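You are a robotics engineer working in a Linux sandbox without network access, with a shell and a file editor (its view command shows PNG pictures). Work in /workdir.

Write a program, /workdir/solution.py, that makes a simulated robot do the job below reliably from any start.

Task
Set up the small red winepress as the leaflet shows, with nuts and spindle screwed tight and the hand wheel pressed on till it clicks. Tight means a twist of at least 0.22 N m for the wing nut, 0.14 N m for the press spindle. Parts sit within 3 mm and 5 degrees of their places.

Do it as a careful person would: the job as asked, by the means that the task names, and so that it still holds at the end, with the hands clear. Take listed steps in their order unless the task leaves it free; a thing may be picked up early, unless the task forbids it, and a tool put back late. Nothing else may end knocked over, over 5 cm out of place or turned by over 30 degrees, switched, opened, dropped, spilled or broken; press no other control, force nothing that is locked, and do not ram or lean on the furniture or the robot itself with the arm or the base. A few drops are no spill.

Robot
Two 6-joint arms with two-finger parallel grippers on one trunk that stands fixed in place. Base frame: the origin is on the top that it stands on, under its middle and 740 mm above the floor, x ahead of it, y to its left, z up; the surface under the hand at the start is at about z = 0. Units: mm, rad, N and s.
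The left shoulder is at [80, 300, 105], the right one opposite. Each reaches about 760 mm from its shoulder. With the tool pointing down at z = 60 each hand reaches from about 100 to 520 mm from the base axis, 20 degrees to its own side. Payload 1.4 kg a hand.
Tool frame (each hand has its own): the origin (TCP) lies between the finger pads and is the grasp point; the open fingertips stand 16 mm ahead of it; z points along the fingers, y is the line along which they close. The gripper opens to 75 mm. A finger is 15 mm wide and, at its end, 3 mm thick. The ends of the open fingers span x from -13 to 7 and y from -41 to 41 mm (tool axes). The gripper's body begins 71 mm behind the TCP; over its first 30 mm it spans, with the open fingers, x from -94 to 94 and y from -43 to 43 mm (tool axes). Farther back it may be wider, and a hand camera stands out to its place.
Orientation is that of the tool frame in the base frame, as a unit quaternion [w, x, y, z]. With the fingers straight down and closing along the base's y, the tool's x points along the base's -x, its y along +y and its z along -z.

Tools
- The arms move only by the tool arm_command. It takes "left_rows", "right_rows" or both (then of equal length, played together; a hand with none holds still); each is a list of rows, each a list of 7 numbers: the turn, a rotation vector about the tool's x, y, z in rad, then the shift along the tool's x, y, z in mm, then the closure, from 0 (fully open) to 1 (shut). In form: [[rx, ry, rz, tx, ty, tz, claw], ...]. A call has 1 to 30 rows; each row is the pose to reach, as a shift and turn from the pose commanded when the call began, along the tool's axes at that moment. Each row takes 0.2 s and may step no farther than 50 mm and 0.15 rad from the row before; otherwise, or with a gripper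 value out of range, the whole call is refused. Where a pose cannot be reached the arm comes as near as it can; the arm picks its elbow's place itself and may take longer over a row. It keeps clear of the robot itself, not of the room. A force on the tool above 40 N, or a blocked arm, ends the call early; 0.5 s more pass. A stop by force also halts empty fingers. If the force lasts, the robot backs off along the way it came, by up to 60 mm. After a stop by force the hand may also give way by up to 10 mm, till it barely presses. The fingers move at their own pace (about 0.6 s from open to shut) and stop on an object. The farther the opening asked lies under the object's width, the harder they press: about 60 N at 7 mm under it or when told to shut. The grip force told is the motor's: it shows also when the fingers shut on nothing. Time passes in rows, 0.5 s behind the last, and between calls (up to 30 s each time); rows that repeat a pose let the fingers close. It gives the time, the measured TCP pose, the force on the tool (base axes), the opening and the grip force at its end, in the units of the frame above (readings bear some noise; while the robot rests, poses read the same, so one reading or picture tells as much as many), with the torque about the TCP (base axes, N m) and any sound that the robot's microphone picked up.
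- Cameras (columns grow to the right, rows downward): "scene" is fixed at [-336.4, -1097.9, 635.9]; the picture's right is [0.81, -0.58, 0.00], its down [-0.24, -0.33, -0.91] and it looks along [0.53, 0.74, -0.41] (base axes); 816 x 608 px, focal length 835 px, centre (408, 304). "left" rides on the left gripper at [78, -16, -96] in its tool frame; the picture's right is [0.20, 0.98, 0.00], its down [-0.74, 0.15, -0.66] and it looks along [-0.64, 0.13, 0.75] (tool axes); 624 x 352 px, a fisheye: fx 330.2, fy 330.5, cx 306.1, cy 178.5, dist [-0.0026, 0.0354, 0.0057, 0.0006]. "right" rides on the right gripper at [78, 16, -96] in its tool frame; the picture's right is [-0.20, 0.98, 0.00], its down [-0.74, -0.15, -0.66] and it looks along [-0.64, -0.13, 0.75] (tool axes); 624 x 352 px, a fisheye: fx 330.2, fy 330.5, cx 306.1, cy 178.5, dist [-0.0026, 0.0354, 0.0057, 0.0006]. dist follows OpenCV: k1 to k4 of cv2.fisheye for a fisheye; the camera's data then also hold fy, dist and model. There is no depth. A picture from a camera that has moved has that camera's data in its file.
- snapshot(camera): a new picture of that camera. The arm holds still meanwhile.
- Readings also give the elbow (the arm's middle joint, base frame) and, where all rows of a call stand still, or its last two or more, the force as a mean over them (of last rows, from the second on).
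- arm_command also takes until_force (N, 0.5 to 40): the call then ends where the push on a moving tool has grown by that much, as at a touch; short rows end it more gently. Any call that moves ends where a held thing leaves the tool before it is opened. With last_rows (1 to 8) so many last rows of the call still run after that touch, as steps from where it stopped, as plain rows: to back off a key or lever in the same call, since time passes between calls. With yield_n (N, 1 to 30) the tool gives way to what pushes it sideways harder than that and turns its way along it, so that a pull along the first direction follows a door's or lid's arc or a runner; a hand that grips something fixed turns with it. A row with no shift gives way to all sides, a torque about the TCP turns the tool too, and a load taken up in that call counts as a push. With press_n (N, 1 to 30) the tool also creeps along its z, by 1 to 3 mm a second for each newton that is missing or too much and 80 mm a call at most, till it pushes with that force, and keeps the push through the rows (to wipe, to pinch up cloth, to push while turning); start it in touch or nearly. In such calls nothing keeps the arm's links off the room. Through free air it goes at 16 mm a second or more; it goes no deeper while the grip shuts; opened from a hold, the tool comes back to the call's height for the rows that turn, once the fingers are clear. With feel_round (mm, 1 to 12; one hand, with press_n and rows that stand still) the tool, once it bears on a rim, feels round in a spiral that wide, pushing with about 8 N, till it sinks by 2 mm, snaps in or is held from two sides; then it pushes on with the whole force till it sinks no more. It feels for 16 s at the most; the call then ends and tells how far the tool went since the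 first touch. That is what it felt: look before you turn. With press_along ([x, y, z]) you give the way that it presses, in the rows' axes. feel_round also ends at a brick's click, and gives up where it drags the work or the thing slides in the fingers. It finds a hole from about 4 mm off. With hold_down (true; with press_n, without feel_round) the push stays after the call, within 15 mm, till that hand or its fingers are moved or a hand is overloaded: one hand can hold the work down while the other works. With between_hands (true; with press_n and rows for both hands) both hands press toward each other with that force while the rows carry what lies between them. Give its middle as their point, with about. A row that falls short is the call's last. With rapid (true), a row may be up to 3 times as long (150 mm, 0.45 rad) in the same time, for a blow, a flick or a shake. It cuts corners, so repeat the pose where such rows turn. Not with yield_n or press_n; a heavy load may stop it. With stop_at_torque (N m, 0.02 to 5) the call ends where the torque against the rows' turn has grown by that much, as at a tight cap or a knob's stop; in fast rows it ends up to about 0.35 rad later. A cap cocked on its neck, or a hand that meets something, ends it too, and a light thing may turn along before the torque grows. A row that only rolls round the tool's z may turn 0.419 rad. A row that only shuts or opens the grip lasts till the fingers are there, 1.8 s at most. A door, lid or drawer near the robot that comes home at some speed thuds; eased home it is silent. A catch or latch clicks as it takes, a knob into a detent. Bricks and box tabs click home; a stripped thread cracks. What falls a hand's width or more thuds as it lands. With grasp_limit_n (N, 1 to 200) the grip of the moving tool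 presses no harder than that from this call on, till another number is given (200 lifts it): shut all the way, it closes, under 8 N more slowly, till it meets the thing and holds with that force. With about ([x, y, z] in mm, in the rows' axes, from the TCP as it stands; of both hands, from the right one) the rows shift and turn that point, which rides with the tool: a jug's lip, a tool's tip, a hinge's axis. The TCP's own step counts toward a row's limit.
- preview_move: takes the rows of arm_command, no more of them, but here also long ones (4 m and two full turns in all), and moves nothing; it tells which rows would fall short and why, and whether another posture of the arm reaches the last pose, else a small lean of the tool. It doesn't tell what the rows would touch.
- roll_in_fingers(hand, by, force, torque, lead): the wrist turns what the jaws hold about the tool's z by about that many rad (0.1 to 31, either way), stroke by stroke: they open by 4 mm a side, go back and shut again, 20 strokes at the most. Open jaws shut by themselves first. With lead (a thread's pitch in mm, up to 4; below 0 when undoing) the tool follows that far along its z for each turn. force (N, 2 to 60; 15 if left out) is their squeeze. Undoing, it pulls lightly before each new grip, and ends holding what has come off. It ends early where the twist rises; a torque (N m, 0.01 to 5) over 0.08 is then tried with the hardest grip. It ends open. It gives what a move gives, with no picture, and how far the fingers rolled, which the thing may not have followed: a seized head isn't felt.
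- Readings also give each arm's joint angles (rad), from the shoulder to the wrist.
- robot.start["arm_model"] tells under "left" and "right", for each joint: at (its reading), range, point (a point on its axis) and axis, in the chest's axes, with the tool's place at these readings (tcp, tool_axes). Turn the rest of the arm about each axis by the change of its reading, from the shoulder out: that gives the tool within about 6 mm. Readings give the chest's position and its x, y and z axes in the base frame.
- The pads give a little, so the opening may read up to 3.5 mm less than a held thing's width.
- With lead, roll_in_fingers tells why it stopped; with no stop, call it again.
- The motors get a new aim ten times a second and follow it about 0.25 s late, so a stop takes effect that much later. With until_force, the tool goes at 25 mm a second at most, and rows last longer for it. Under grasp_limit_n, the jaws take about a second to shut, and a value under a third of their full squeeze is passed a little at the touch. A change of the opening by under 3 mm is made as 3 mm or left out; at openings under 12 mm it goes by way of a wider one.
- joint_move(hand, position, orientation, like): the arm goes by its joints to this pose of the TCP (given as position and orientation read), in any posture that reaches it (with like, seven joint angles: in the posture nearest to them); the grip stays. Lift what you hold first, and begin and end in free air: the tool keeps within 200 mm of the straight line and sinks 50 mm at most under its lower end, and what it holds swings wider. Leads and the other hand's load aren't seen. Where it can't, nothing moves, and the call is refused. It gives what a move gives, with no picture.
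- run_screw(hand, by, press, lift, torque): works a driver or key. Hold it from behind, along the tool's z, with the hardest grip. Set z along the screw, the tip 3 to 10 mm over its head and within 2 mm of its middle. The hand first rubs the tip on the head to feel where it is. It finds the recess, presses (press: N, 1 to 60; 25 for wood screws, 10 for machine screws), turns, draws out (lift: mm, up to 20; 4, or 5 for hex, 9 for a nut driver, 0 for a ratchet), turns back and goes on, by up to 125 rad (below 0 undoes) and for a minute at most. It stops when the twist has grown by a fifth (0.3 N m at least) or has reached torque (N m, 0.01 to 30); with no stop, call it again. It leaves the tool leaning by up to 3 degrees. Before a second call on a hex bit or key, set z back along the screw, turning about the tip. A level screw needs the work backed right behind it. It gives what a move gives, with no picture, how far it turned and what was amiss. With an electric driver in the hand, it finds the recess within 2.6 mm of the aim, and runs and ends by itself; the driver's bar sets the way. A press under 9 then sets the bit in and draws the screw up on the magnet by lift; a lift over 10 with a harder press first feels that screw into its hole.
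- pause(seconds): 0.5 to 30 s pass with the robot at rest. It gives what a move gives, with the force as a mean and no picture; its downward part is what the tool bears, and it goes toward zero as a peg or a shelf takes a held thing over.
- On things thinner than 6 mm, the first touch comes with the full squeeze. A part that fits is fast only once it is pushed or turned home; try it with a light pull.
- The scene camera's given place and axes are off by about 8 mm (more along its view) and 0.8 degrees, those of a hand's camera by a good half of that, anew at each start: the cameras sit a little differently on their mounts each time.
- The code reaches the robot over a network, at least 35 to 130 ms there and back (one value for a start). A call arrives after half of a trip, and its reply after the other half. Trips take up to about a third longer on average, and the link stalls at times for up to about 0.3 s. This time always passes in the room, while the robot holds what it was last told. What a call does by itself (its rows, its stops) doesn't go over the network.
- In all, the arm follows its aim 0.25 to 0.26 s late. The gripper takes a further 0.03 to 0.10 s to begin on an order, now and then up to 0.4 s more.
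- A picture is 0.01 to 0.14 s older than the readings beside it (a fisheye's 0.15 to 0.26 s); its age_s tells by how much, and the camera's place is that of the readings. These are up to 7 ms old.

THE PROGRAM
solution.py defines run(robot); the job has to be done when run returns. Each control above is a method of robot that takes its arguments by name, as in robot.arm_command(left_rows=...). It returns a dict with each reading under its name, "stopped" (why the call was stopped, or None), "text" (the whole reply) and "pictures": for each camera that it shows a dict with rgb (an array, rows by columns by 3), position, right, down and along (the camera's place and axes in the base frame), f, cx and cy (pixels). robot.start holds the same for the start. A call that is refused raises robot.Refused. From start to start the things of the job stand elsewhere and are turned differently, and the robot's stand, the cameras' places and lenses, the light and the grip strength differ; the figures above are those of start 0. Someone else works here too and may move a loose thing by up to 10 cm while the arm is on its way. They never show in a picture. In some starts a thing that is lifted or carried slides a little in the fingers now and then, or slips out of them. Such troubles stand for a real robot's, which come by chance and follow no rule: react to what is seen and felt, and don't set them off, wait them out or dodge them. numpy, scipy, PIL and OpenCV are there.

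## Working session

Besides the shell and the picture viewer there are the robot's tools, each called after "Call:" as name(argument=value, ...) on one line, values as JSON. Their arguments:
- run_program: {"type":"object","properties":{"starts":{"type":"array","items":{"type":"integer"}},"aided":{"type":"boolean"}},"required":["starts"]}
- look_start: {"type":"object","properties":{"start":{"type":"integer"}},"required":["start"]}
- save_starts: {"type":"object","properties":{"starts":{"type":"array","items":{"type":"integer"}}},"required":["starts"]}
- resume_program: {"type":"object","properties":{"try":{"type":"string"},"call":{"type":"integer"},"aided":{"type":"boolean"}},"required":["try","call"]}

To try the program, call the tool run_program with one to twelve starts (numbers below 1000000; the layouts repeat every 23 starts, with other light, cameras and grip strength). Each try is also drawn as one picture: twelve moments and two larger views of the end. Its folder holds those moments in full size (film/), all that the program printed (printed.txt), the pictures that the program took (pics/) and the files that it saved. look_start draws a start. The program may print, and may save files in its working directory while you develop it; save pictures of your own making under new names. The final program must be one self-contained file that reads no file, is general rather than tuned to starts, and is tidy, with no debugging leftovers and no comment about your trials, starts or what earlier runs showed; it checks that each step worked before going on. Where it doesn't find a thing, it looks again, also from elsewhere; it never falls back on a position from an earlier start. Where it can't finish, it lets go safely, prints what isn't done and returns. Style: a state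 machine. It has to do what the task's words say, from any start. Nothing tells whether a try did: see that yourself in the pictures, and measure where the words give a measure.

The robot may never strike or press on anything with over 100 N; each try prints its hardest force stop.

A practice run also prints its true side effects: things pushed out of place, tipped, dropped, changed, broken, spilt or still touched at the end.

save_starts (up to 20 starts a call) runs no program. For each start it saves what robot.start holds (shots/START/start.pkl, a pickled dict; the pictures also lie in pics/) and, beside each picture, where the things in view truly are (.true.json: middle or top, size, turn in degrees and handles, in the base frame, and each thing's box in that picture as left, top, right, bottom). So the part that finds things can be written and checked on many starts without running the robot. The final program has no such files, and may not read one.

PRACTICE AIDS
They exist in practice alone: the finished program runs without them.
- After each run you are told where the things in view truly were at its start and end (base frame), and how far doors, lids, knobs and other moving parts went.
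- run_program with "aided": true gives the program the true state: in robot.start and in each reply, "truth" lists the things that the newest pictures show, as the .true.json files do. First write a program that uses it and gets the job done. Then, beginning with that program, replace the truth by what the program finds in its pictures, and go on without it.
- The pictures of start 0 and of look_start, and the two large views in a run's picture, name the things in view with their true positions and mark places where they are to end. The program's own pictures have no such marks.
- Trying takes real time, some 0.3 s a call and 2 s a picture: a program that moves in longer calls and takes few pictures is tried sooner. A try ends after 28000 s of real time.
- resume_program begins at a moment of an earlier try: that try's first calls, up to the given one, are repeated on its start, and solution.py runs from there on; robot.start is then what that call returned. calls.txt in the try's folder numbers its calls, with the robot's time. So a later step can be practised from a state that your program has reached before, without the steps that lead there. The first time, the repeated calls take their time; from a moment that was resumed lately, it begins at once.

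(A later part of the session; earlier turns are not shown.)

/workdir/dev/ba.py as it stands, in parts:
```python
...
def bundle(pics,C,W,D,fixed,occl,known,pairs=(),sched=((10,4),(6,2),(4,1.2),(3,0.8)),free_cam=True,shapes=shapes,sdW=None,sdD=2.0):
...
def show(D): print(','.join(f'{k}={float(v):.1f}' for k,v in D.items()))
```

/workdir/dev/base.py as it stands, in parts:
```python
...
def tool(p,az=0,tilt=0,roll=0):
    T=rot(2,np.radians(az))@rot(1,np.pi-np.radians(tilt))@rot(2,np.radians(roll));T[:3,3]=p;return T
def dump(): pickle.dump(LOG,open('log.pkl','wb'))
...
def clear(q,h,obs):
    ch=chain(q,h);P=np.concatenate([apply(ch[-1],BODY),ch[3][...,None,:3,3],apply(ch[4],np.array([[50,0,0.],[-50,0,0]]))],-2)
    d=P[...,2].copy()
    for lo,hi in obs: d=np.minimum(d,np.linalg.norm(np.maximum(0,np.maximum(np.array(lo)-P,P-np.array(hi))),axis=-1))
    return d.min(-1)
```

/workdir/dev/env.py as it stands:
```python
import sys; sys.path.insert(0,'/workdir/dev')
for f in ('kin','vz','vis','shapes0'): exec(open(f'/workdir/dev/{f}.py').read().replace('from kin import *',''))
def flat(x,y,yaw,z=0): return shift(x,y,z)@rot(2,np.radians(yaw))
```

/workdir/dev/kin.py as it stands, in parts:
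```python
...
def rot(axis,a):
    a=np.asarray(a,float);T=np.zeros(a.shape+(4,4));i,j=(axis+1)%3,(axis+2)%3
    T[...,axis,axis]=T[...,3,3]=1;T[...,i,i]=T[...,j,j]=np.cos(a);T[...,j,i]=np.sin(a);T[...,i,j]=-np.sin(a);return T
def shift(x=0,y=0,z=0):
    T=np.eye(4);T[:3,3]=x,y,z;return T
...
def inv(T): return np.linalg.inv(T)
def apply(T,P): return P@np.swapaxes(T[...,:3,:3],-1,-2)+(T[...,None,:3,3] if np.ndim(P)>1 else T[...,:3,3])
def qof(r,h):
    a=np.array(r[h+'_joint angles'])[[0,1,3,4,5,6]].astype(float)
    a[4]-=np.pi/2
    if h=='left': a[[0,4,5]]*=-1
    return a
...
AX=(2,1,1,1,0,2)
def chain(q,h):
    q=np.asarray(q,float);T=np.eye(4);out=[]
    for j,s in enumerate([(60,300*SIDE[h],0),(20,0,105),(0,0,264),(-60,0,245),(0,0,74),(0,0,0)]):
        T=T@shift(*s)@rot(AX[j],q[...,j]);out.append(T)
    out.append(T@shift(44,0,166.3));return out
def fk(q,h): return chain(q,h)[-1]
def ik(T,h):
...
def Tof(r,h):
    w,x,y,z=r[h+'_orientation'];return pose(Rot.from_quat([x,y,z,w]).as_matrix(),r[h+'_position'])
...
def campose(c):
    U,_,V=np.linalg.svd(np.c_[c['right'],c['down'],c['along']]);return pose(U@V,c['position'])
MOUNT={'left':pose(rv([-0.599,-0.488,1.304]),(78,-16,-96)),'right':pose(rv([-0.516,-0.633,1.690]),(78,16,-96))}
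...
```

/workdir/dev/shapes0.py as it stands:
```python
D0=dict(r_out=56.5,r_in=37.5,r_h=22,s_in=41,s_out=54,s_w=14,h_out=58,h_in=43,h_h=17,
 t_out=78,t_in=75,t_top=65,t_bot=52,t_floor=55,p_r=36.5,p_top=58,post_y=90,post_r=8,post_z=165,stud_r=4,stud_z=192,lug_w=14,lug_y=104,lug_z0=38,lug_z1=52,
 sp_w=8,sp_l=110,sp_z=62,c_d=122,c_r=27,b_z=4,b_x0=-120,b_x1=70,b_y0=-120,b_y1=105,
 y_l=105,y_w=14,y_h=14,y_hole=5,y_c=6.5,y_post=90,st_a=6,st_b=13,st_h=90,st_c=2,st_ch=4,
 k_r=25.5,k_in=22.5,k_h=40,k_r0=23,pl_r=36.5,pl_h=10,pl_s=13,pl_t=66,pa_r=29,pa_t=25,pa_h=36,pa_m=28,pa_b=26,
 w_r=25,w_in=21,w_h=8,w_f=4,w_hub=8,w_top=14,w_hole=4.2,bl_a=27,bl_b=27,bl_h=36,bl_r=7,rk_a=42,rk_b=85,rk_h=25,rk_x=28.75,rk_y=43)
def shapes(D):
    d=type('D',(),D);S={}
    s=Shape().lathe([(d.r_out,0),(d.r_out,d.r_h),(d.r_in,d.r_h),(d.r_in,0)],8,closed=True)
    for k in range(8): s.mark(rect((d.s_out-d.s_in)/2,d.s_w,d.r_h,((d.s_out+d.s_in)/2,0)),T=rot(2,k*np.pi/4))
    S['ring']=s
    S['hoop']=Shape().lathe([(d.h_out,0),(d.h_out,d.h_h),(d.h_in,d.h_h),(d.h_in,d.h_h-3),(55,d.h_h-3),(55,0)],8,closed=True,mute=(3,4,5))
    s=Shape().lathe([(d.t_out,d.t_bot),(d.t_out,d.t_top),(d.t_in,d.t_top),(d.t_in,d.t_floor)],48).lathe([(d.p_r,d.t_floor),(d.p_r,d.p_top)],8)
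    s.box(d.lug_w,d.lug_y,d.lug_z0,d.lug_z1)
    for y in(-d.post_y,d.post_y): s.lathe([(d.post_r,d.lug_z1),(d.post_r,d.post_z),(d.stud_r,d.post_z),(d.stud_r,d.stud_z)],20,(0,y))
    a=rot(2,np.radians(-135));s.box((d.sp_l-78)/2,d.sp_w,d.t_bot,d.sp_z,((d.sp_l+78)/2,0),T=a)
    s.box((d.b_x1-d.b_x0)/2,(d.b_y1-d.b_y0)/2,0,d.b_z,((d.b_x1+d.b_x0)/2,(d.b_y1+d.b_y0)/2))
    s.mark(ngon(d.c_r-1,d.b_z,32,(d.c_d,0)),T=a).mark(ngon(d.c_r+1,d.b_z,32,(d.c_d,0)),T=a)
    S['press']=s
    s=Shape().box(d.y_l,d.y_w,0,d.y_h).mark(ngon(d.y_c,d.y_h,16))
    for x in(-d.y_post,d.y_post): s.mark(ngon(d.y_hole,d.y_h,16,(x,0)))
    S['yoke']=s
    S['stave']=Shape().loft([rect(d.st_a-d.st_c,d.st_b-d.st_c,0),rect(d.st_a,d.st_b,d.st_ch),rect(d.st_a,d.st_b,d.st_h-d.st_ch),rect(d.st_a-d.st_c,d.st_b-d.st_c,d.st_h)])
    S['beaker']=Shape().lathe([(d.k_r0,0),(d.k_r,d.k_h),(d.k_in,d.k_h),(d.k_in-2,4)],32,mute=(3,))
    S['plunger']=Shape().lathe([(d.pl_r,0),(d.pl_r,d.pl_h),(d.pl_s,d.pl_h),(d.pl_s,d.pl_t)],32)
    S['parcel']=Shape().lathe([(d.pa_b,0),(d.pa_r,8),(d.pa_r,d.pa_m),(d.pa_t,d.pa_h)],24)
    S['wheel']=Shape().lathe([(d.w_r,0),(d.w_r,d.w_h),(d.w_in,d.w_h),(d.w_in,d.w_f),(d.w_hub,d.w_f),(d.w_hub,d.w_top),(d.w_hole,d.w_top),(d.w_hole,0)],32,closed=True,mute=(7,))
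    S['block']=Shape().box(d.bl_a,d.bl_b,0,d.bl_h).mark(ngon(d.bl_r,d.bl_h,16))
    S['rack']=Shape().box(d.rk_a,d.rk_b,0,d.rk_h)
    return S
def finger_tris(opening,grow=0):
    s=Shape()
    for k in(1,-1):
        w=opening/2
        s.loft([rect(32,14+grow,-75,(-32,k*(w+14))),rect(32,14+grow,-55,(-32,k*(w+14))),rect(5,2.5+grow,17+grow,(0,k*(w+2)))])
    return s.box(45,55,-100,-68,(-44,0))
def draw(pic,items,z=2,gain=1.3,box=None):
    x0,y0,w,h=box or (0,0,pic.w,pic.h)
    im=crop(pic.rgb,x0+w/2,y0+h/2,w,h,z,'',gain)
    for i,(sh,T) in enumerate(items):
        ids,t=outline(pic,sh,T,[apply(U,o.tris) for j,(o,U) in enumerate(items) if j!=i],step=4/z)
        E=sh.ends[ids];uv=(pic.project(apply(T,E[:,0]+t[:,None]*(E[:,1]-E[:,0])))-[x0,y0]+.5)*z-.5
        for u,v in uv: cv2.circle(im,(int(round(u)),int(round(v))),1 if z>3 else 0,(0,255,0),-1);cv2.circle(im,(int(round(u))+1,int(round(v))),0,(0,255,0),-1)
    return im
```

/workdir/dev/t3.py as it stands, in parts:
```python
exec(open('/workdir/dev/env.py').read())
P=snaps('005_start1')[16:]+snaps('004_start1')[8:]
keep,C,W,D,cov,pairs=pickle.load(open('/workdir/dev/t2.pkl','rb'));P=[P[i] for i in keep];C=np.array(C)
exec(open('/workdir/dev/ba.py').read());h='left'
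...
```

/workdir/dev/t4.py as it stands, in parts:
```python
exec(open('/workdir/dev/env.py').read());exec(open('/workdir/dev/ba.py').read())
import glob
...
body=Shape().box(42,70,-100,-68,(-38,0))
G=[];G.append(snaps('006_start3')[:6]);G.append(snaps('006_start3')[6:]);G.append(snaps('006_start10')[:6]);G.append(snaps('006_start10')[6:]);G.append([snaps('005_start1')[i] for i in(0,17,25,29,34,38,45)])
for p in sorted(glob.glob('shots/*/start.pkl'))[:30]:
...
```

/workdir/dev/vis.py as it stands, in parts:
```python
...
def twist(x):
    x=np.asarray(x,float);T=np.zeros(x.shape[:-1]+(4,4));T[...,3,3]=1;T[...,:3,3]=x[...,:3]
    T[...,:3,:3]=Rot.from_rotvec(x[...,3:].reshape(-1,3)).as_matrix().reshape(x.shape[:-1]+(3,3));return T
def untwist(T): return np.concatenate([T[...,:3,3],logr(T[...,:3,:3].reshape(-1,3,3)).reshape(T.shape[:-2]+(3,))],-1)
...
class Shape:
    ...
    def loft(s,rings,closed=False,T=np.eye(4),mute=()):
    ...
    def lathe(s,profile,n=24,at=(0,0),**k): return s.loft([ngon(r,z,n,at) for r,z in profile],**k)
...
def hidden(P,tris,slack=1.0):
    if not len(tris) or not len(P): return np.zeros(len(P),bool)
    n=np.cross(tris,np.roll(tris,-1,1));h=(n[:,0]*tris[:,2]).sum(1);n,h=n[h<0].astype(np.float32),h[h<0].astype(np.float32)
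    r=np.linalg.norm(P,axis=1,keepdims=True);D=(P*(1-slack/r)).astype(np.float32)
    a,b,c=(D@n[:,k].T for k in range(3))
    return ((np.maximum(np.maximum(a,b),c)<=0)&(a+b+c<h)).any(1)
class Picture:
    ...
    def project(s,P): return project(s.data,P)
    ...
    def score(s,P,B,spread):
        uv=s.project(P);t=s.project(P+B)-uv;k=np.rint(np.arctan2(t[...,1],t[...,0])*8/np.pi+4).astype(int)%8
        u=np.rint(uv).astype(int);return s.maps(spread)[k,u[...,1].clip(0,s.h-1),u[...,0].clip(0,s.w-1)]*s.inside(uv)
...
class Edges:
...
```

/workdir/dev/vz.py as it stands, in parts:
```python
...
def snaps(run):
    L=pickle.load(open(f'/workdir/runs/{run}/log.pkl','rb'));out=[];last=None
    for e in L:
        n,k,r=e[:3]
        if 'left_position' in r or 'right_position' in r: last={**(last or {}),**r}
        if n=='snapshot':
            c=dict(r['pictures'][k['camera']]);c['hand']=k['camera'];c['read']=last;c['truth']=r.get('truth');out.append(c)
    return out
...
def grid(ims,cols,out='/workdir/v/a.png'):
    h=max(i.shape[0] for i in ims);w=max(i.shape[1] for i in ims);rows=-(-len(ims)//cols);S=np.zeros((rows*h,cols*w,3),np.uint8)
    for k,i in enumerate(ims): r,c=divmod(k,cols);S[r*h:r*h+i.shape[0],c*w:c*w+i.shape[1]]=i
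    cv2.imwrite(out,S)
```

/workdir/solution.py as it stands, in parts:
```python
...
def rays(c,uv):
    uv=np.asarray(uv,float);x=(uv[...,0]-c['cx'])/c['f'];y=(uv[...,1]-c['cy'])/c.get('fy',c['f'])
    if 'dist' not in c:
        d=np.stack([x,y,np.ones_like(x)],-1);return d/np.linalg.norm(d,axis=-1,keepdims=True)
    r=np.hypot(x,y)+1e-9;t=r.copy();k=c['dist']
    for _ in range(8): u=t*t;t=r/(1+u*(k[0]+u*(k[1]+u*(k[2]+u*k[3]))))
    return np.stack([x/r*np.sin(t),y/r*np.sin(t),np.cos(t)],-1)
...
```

View /workdir/v/a.png

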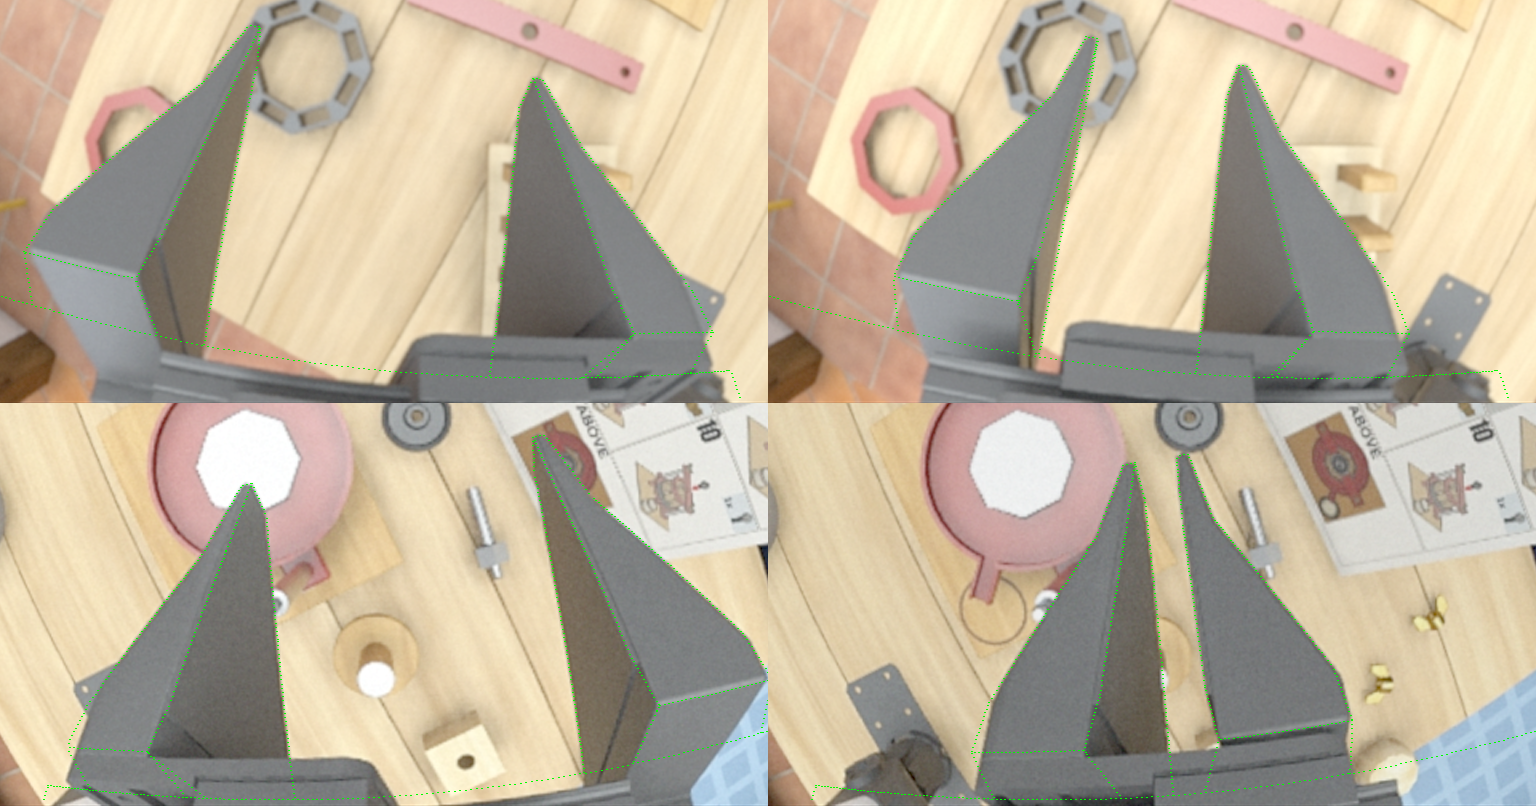

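```bash
cd /workdir; python3 - <<'E'
import re
s=open('dev/shapes0.py').read()
s=s.replace("rk_x=28.75,rk_y=43)","n_r=8.5,n_h=12,n_b=4,n_t=2.2,n_z0=3,n_x1=19,n_z1=10,n_x2=19,n_z2=21,n_x3=14,n_H=22,n_z4=12,sh_r=6,sh_l=50,hx=13,hx_top=66,pg_r=4.5,pg_top=78,sp_z0=52,sp_in=5.5)\nD0.update(r_in=38,s_in=41,s_out=54,s_w=14,t_out=77,t_in=74,t_top=64.6,t_bot=50.4,t_floor=55,p_r=35.5,post_r=7.4,post_z=167,stud_z=193,lug_w=15,lug_y=103,lug_z0=33,lug_z1=48.4,sp_l=107.4,sp_z=61,c_d=126.4,c_r=29.5,b_z=6,b_x0=-123.6,b_x1=70,b_y0=-123.6,b_y1=107.3,y_c=7,st_c=1.5,st_ch=3,k_r=26,k_in=22.5,pl_r=36,pl_h=11.2,pl_s=13.7,w_r=28.4,w_in=24.5,w_h=11,w_f=5,w_hub=8.5,w_top=13,w_hole=4.5,bl_h=34,bl_r=8,rk_a=54,rk_b=85.7,rk_h=25.7)")
s=s.replace("    return S\n","""    wing=np.array([(d.n_r-1,d.n_z0),(d.n_x1,d.n_z1),(d.n_x2,d.n_z2),(d.n_x3,d.n_H),(d.n_r-1,d.n_z4)])
    s=Shape().lathe([(d.n_r,0),(d.n_r,d.n_h),(d.n_b,d.n_h),(d.n_b,0)],20,closed=True)
    for a in(0,np.pi): s.loft([np.c_[wing,np.full(5,t)] for t in(-d.n_t,d.n_t)],T=rot(2,a)@rot(0,np.pi/2))
    S['nut']=s
    S['spindle']=Shape().lathe([(d.sh_r,0),(d.sh_r,d.sh_l)],20).lathe([(d.hx,d.sh_l),(d.hx,d.hx_top)],6).lathe([(d.pg_r,d.hx_top),(d.pg_r,d.pg_top)],20)
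    return S
""")
s=s.replace("d.t_bot,d.sp_z,((d.sp_l+78)/2,0),T=a)","d.sp_z0,d.sp_z,((d.sp_l+78)/2,0),T=a)")
i=s.index('def finger_tris');j=s.index('def draw')
s=s[:i]+'''FINGER=[(-71,-60,-8,4.5,25),(-60,-60,7,5,25),(-51,-60,6.5,3.4,24.4),(-10.5,-25,6.5,.8,7.5),(16,-5,6.5,0,3)]
def finger(k,grow=0):
    R=np.array([[(x1+grow,y1+grow,z),(x0*.6 if z<16 else x0,y1+grow,z),(x0-grow,y0-grow,z),(x1+grow,y0-grow,z)] for z,x0,x1,y0,y1 in FINGER],float)*[1,k,1];R[-1,:,2]+=grow
    return Shape().loft(R if k>0 else R[:,::-1],mute=(0,))
def finger_tris(opening,grow=1.5):
    s=Shape().box(45,70,-100,-62,(-36,0));s.tris=np.concatenate([s.tris]+[finger(k,grow).tris+[0,k*opening/2,0] for k in(1,-1)]);return s
'''+s[j:]
open('dev/shapes0.py','w').write(s)
E
cat > dev/t5.py <<'E'
exec(open('/workdir/dev/env.py').read());exec(open('/workdir/dev/ba.py').read())
P=snaps('005_start1')[16:]+snaps('004_start1')[8:]
keep,C,W,D,cov,pairs=pickle.load(open('/workdir/dev/t2.pkl','rb'));P=[P[i] for i in keep]
pics=[Picture(c) for c in P];ft=apply(inv(shift(0.5,-2.7,-.3)@MOUNT['left']),finger_tris(75).tris);S=shapes(D0)
def search(m,cands):
    sc=0
    for pic,Cw in zip(pics,C):
        for k,T in enumerate(cands[:1]): pass
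        v=[]
        for T in cands:
            X=inv(Cw)@T;e=Edges(pic,S[m],X,[ft],2,2) if np.linalg.norm(X[:3,3])<300 else None
            v.append(pic.score(apply(X,e.P),e.B@X[:3,:3].T,2).sum() if e and e.n else 0)
        sc=sc+np.array(v)
    print(m,sc.round(0));return cands[sc.argmax()]
for x,y,yaw in((285,47,-89),(594,-29,130)): W.append(('nut',search('nut',[flat(x,y,yaw+a,8.5)@rot(0,np.pi/2)@shift(z=-11) for a in(0,90,180,270)])))
W.append(('spindle',search('spindle',[flat(463,63,106+a,11.5)@rot(0,np.radians(83))@rot(2,b)@shift(z=-39) for a in(0,90,180,270) for b in(0,np.pi/6)])))
n=len(W);fix=('r_h','h_h','y_h','st_h','k_h','pl_t','pa_h','n_H','pg_top')
sdW={j:[1,1,1,.05,.05,.1] for j in(n-3,n-2,n-1)}
C,W,D,cov=bundle(pics,C,W,dict(D0),fix,[ft]*len(P),set(range(1,8))|set(range(9,17)),pairs,sched=((4,1.0),(4,1.0),(3,.8),(3,0.6),(3,0.5),(3,0.5)),sdW=sdW)
show(D)
for m,T in W[-3:]: print(m,T[:3].round(2).tolist())
pickle.dump((keep,C,W,D,cov,pairs),open('/workdir/dev/t5.pkl','wb'))
S=shapes(D);ims=[]
def zoom(i,j,size,off=(0,0,0)):
    i=keep.index(i-16) if i<56 else keep.index(i-56+40);uv=pics[i].project(apply(inv(C[i])@W[j][1],np.array(off,float)))
    ims.append(draw(pics[i],[(S[m],inv(C[i])@T) for m,T in W],400/size,1.6,(uv[0]-size/2,uv[1]-size/2,size,size)))
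zoom(20,1,130,(0,0,10));zoom(20,7,90);zoom(18,7,70);zoom(35,4,130,(0,0,20));zoom(34,n-3,60,(0,0,10));zoom(35,n-3,60,(0,0,10));zoom(41,n-1,90,(0,0,39));zoom(36,n-1,70,(0,0,39))
zoom(59,0,130,(-40,-60,55));zoom(59,0,110,(0,-90,175));zoom(26,9,110,(0,0,80));zoom(29,3,130,(40,0,14))
grid(ims,4)
E
python3 dev/t5.py
```

```text
nut [500.  20.  34.  34.]
nut [96. 10. 12.  0.]
spindle [182.  77.   0.   2.   9.   3.   1.  16.]
1.0 w 0.75 rms 0.501 epi 0.233
1.0 w 0.75 rms 0.475 epi 0.228
0.8 w 0.73 rms 0.441 epi 0.229
0.6 w 0.7 rms 0.398 epi 0.231
0.5 w 0.68 rms 0.365 epi 0.233
0.5 w 0.68 rms 0.366 epi 0.233
r_out=56.6,r_in=38.0,r_h=22.0,s_in=41.3,s_out=53.5,s_w=13.1,h_out=57.9,h_in=42.9,h_h=17.0,t_out=78.1,t_in=74.1,t_top=65.8,t_bot=51.9,t_floor=56.0,p_r=37.4,p_top=59.7,post_y=90.2,post_r=7.4,post_z=166.6,stud_r=3.9,stud_z=191.8,lug_w=15.2,lug_y=103.2,lug_z0=32.9,lug_z1=47.7,sp_w=8.6,sp_l=107.8,sp_z=62.8,c_d=127.2,c_r=29.5,b_z=6.4,b_x0=-123.5,b_x1=69.6,b_y0=-123.6,b_y1=107.6,y_l=104.6,y_w=13.8,y_h=14.0,y_hole=4.9,y_c=7.9,y_post=89.9,st_a=6.0,st_b=13.0,st_h=90.0,st_c=-0.1,st_ch=1.2,k_r=27.2,k_in=24.0,k_h=40.0,k_r0=24.8,pl_r=36.0,pl_h=11.2,pl_s=13.7,pl_t=66.0,pa_r=29.1,pa_t=25.2,pa_h=36.0,pa_m=28.9,pa_b=27.2,w_r=28.7,w_in=22.7,w_h=10.9,w_f=9.4,w_hub=11.0,w_top=13.9,w_hole=5.0,bl_a=26.8,bl_b=26.8,bl_h=34.1,bl_r=8.0,rk_a=53.9,rk_b=85.9,rk_h=25.7,n_r=8.3,n_h=11.2,n_b=4.2,n_t=1.7,n_z0=2.7,n_x1=18.4,n_z1=8.3,n_x2=18.3,n_z2=21.9,n_x3=12.7,n_H=22.0,n_z4=11.5,sh_r=6.8,sh_l=48.4,hx=13.0,hx_top=64.6,pg_r=2.1,pg_top=78.0,sp_z0=51.3,sp_in=5.5
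nut [[0.02, -0.0, -1.0, 295.96], [-1.0, 0.01, -0.02, 46.07], [0.01, 1.0, -0.0, 9.13]]
nut [[-0.63, 0.0, 0.78, 586.16], [0.78, -0.01, 0.63, -36.81], [0.01, 1.0, -0.0, 7.84]]
spindle [[-0.27, -0.12, 0.96, 427.57], [0.96, -0.03, 0.27, 51.7], [-0.01, 0.99, 0.12, 6.78]]
```

View /workdir/v/a.png

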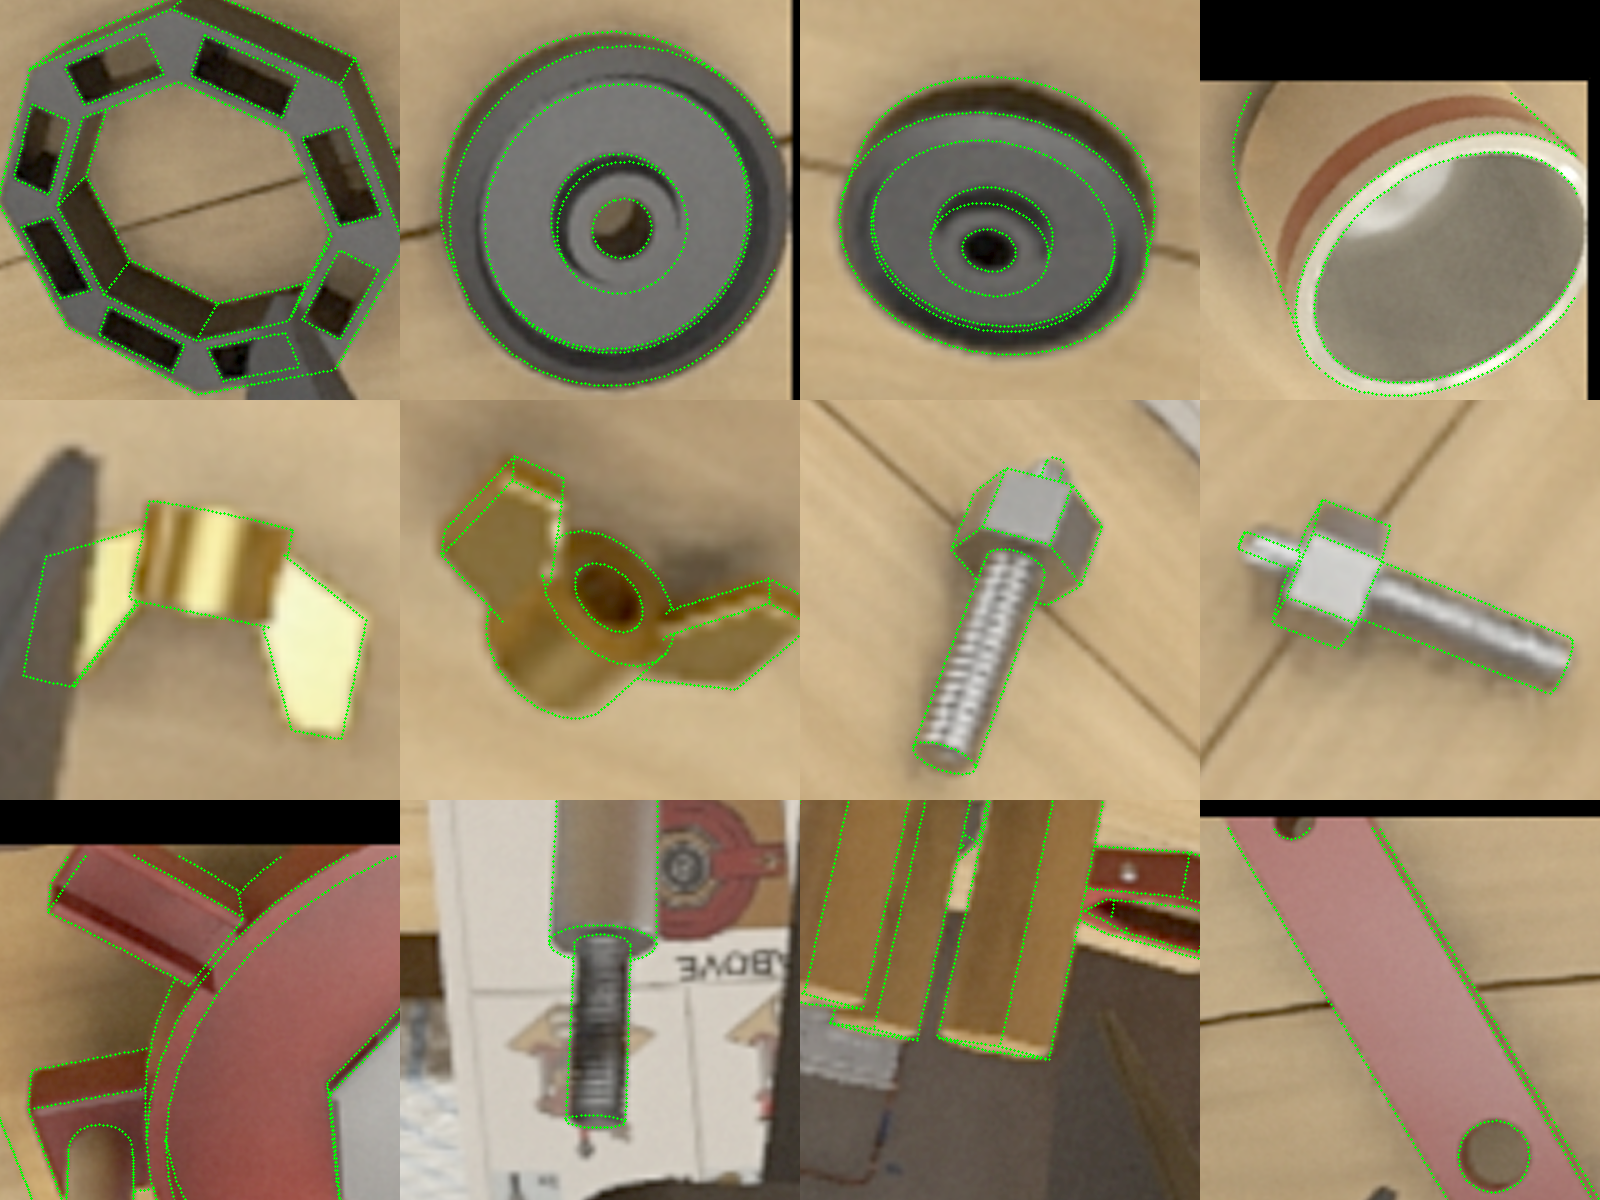

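```bash
cd /workdir
python3 - <<'E'
exec(open('/workdir/dev/env.py').read())
P=snaps('005_start1');h='left'
Q=np.array([qof(c['read'],h) for c in P]);R=np.array([campose(c) for c in P]);Tr=np.array([Tof(c['read'],h) for c in P]);X0=twist(untwist(inv(Tr)@R).mean(0));F=fk(Q,h)
print('cam-fk',(R-F@X0)[16:,:3,3].std(0),'cam-tcp',(R-Tr@X0)[16:,:3,3].std(0),'tcp-fk',(Tr-F)[16:,:3,3].std(0))
print('q - ik(cam)',(Q-ik(shift(.44,-.96,.28)@R@inv(X0),h))[16:].std(0)*1000)
print(Q[:17:3],Tr[:17:3,:3,3],R[:17:3,:3,3])
L=pickle.load(open('runs/004_start1/log.pkl','rb'))
for n,k,r in L:
    if n=='arm_command' and abs(r['left_force'][1])>10:
        q=qof(r,h);T=rot(2,np.radians(-40))@rot(1,np.pi-np.radians(15));T[:3,3]=330,50,100;e=ik(T,h)-q;ch=chain(q,h);p=ch[-1][:3,3]
        tau=np.array([ch[j][:3,AX[j]]@(np.cross(p-ch[j][:3,3],r['left_force'])/1000+r['left_ft_torque']) for j in range(6)]);print(e,tau,-tau/e,r['text'][-300:])
E
```

```text
cam-fk [0.409 0.406 0.398] cam-tcp [0.384 0.395 0.334] tcp-fk [0.249 0.262 0.271]
q - ik(cam) [1.499 2.057 3.517 2.129 1.243 1.74 ]
[[ 0.058 -0.103  1.398  1.424  0.272 -1.892]
 [ 0.058 -0.103  1.398  1.424  0.272 -1.892]
 [ 0.058 -0.103  1.396  1.426  0.272 -1.892]
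 [ 0.058 -0.103  1.396  1.426  0.274 -1.892]
 [ 0.058 -0.103  1.395  1.426  0.274 -1.892]
 [ 0.058 -0.103  1.395  1.426  0.274 -1.892]] [[380.8 233.2 294.1]
 [380.8 233.1 294.4]
 [380.7 233.3 294.8]
 [380.7 233.2 295.1]
 [380.6 233.2 295.3]
 [380.6 233.1 295.5]] [[373.6 193.5 412.2]
 [373.4 193.4 412.5]
 [373.1 193.4 412.8]
 [373.  193.4 413.1]
 [373.  193.4 413.5]
 [372.9 193.3 413.8]]
[-0.068  0.044  0.007 -0.252  0.229  0.026] [ 6.534 -3.065  0.446  2.071 -2.117 -0.119] [ 96.044  69.966 -60.268   8.213   9.264   4.615] : 75.0
right_grip_force: 0.1
right_joint angles: [0.009, 0.415, 0.0, 1.285, 1.419, 1.56, 0.01]
right_elbow: [186.0, -299.0, 347.0]
left joints allow a turn about the tool's z of: [2.094, -2.094]
chest position: [-0.0, 0.0, 105.1]
chest axes: [[1.0, 0.0, 0.0001], [0.0, 1.0, 0.0], [-0.0001, 0.0, 1.0]]
```

```bash
cd /workdir; mkdir -p src
cat > src/10_geometry.py <<'E'
import itertools

import cv2
import numpy as np
from scipy.spatial.transform import Rotation

# ---------------------------------------------------------------------------
# Rigid motions (4 x 4 matrices in mm; most functions also take stacks of them)
# ---------------------------------------------------------------------------

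UP = np.array([0.0, 0.0, 1.0])
DEG = np.pi / 180
inv = np.linalg.inv


def norm(v):
    return np.linalg.norm(v, axis=-1)


def unit(v):
    return v / (norm(v)[..., None] + 1e-12)


def shift(x=0.0, y=0.0, z=0.0):
    x, y, z = np.broadcast_arrays(x, y, z)
    T = np.tile(np.eye(4), x.shape + (1, 1))
    T[..., 0, 3], T[..., 1, 3], T[..., 2, 3] = x, y, z
    return T


def turn(axis, angle):
    angle = np.asarray(angle, float)
    i, j = (axis + 1) % 3, (axis + 2) % 3
    T = np.tile(np.eye(4), angle.shape + (1, 1))
    T[..., i, i] = T[..., j, j] = np.cos(angle)
    T[..., j, i], T[..., i, j] = np.sin(angle), -np.sin(angle)
    return T


def motion(v):
    """The motion of a six-vector: shift, then rotation vector."""
    v = np.asarray(v, float)
    T = shift(v[..., 0], v[..., 1], v[..., 2])
    R = Rotation.from_rotvec(np.array(v[..., 3:]).reshape(-1, 3)).as_matrix()
    T[..., :3, :3] = R.reshape(v.shape[:-1] + (3, 3))
    return T


def six_vector(T):
    w = Rotation.from_matrix(T[..., :3, :3].reshape(-1, 3, 3)).as_rotvec()
    return np.concatenate([T[..., :3, 3], w.reshape(T.shape[:-2] + (3,))], -1)


def apply(T, points):
    points = np.asarray(points)
    origin = T[..., None, :3, 3] if points.ndim > 1 else T[..., :3, 3]
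    return points @ np.swapaxes(T[..., :3, :3], -1, -2) + origin


def about(point, T):
    """The motion T, carried out about a point."""
    return shift(*point) @ T @ shift(*-np.asarray(point, float))


def between(A, B, part):
    """Poses on the straight way from A to B."""
    return A @ motion(np.multiply.outer(part, six_vector(inv(A) @ B)))


def heading(v):
    return np.arctan2(v[..., 1], v[..., 0])


def angle_between(a, b):
    return np.arccos(np.clip((unit(a) * unit(b)).sum(-1), -1, 1))


def wrap(angle, period=2 * np.pi):
    return (angle + period / 2) % period - period / 2


def lattice(*axes):
    return np.stack(np.meshgrid(*axes, indexing="ij"), -1).reshape(-1, len(axes))


def span(reach, step):
    n = int(round(reach / step))
    return np.arange(-n, n + 1) * float(step)


# ---------------------------------------------------------------------------
# Kinematics. `side` is +1 for the left arm and -1 for the right one.
# ---------------------------------------------------------------------------

JOINT_AXIS = (2, 1, 1, 1, 0, 2)
JOINT_LOW = np.array([-2.5, -1.535, 0.36, -1.535, -1.45, -2.059])
JOINT_HIGH = np.array([2.5, 2.059, 3.054, 1.535, 1.45, 2.059])
TCP_OFFSET = np.array([44.0, 0.0, 166.3])
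LINK_MASSES = ((1, (0, 0, 132), 1.4), (2, (-55, 0, 125), 1.0), (3, (0, 0, 50), 0.45),
               (4, (0, 0, 0), 0.4), (5, (10, 0, 70), 0.8))


def links(q, side):
    """The frames of the six joints and of the tool."""
    q = np.asarray(q, float)
    steps = ((60, 300 * side, 0), (20, 0, 105), (0, 0, 264), (-60, 0, 245), (0, 0, 74), (0, 0, 0))
    frames, T = [], np.eye(4)
    for j, step in enumerate(steps):
        T = T @ shift(*step) @ turn(JOINT_AXIS[j], q[..., j])
        frames.append(T)
    return frames + [T @ shift(*TCP_OFFSET)]


def forward(q, side):
    return links(q, side)[-1]


def inverse(T, side):
    """Joint angles for a tool pose; out of reach, they break the elbow's limit."""
    R = T[..., :3, :3]
    wrist = T[..., :3, 3] - R @ TCP_OFFSET - [60, 300 * side, 105]
    q1 = heading(wrist)
    A = turn(2, -q1)[..., :3, :3] @ R
    q5 = -np.arcsin(np.clip(A[..., 1, 2], -1, 1))
    q6 = np.arctan2(A[..., 1, 0], A[..., 1, 1])
    pitch = np.arctan2(A[..., 0, 2], A[..., 2, 2])
    r = norm(wrist[..., :2]) - 20 - 74 * np.sin(pitch)
    z = wrist[..., 2] - 74 * np.cos(pitch)
    upper, fore = 264.0, np.hypot(245, 60)
    bend = np.arccos(np.clip((r * r + z * z - upper ** 2 - fore ** 2) / (2 * upper * fore), -1, 1))
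    q2 = np.arctan2(r, z) - np.arctan2(fore * np.sin(bend), upper + fore * np.cos(bend))
    q3 = bend + np.arctan2(60, 245)
    return np.stack([q1, q2, q3, wrap(pitch - q2 - q3), q5, q6], -1)


def joint_room(q):
    return np.minimum(q - JOINT_LOW, JOINT_HIGH - q).min(-1)


def jacobian(frames, point):
    """Rows per joint: the speed of a point on the tool, and the rate of turning."""
    axes = np.stack([frames[j][..., :3, JOINT_AXIS[j]] for j in range(6)], -2)
    levers = np.stack([point - frames[j][..., :3, 3] for j in range(6)], -2)
    return np.concatenate([np.cross(axes, levers), axes], -1)


def gravity_torque(q):
    frames, torque = links(q, 0), np.zeros(np.shape(q))
    for link, centre, mass in LINK_MASSES:
        rise = jacobian(frames, apply(frames[link], centre))[..., :link + 1, 2]
        torque[..., :link + 1] -= 9.81e-3 * mass * rise
    return torque
E
cat > dev/t6.py <<'E'
exec(open('/workdir/dev/env.py').read())
c=snaps('006_start3')[0];rng=np.random.default_rng(1)
exec(open('/workdir/dev/base.py').read())
N=60000;Q=rng.uniform([-1.25,-0.7,0.7,0.6,-1.0,-1.9],[1.35,0.5,1.9,1.45,1.0,1.9],(N,6));h='left'
Q=np.round(Q*20)/20
obs=[((-2000,-2000,0),(2000,2000,225)),((600,-2000,0),(2000,2000,270)),((-300,-70,0),(70,70,1200)),((-300,-900,0),(900,-130,1200))]
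Q=Q[clear(Q,h,obs)>35];C=fk(Q,h)@MOUNT[h];ok=C[:,2,2]<-0.6;Q=Q[ok][:3000];C=C[ok][:3000];print(len(Q))
G=np.stack(np.meshgrid(np.arange(100,720,30),np.arange(-120,790,30),[0.]),-1).reshape(-1,3);G=G[np.hypot(G[:,0]-60,G[:,1]-300)>110]
ft=apply(inv(MOUNT[h]),finger_tris(20,4).tris);uv=np.stack(np.meshgrid(np.arange(0,624,4),np.arange(0,352,4)),-1);mask=hidden(rays(c,uv.reshape(-1,2))*300,ft).reshape(uv.shape[:2])
P=apply(inv(C),G);u=project(c,P);ins=(u[...,0]>25)&(u[...,0]<600)&(u[...,1]>15)&(u[...,1]<335);ui=(u/4).astype(int)
vis=ins&~mask[ui[...,1].clip(0,87),ui[...,0].clip(0,155)];d=np.linalg.norm(P,axis=2);el=C[:,2,3,None]/d;w=vis*el*(430/d)**2
def val(s): return (1-np.exp(-s/0.9)).mean(-1)
pick=[]
for it in range(40):
    if len(pick)==8: pick.pop(0)
    s=w[pick].sum(0);pick.append(val(s+w).argmax())
pick=sorted(pick,key=lambda i:Q[i,0]);print(Q[pick],C[pick,:3,3].round(),val(w[pick].sum(0)))
n=vis[pick].sum(0);print(np.bincount(n))
for x in np.arange(100,720,60): print(x,''.join(str(v) for v in n[G[:,0]==x]))
E
python3 dev/t6.py
```

```text
1930
[[-0.35 -0.2   1.55  1.45 -0.8   1.85]
 [-0.35  0.1   1.25  1.3   0.45 -1.8 ]
 [ 0.05 -0.1   1.55  1.25  0.8  -1.8 ]
 [ 0.25 -0.1   1.65  1.3  -0.85  1.8 ]
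 [ 1.05 -0.35  1.85  1.4   0.95 -1.85]
 [ 1.1   0.2   1.35  1.3   0.95 -1.85]
 [ 1.1   0.2   1.35  1.3   0.95 -1.85]
 [ 1.3  -0.15  1.5   1.4   0.7  -1.9 ]] [[315. 351. 448.]
 [344.  53. 423.]
 [352. 184. 439.]
 [276. 493. 409.]
 [277. 432. 419.]
 [337. 574. 421.]
 [337. 574. 421.]
 [259. 534. 447.]] 0.868493933039061
[  1  20  92 109 160 184  69   1]
100 333346666222222231111101
160 3333566666533122222322222221
220 3333566666644434222222332222222
280 2335566665543333232111243232222
340 2355556654444333422222522333354
400 4555554444566544334435333335554
460 4555556555555555454335335555554
520 4555555555444444445553365555554
580 4555566665556555444444554444443
640 3444566666544455544455554444443
700 3345555555555444443444444444443
```

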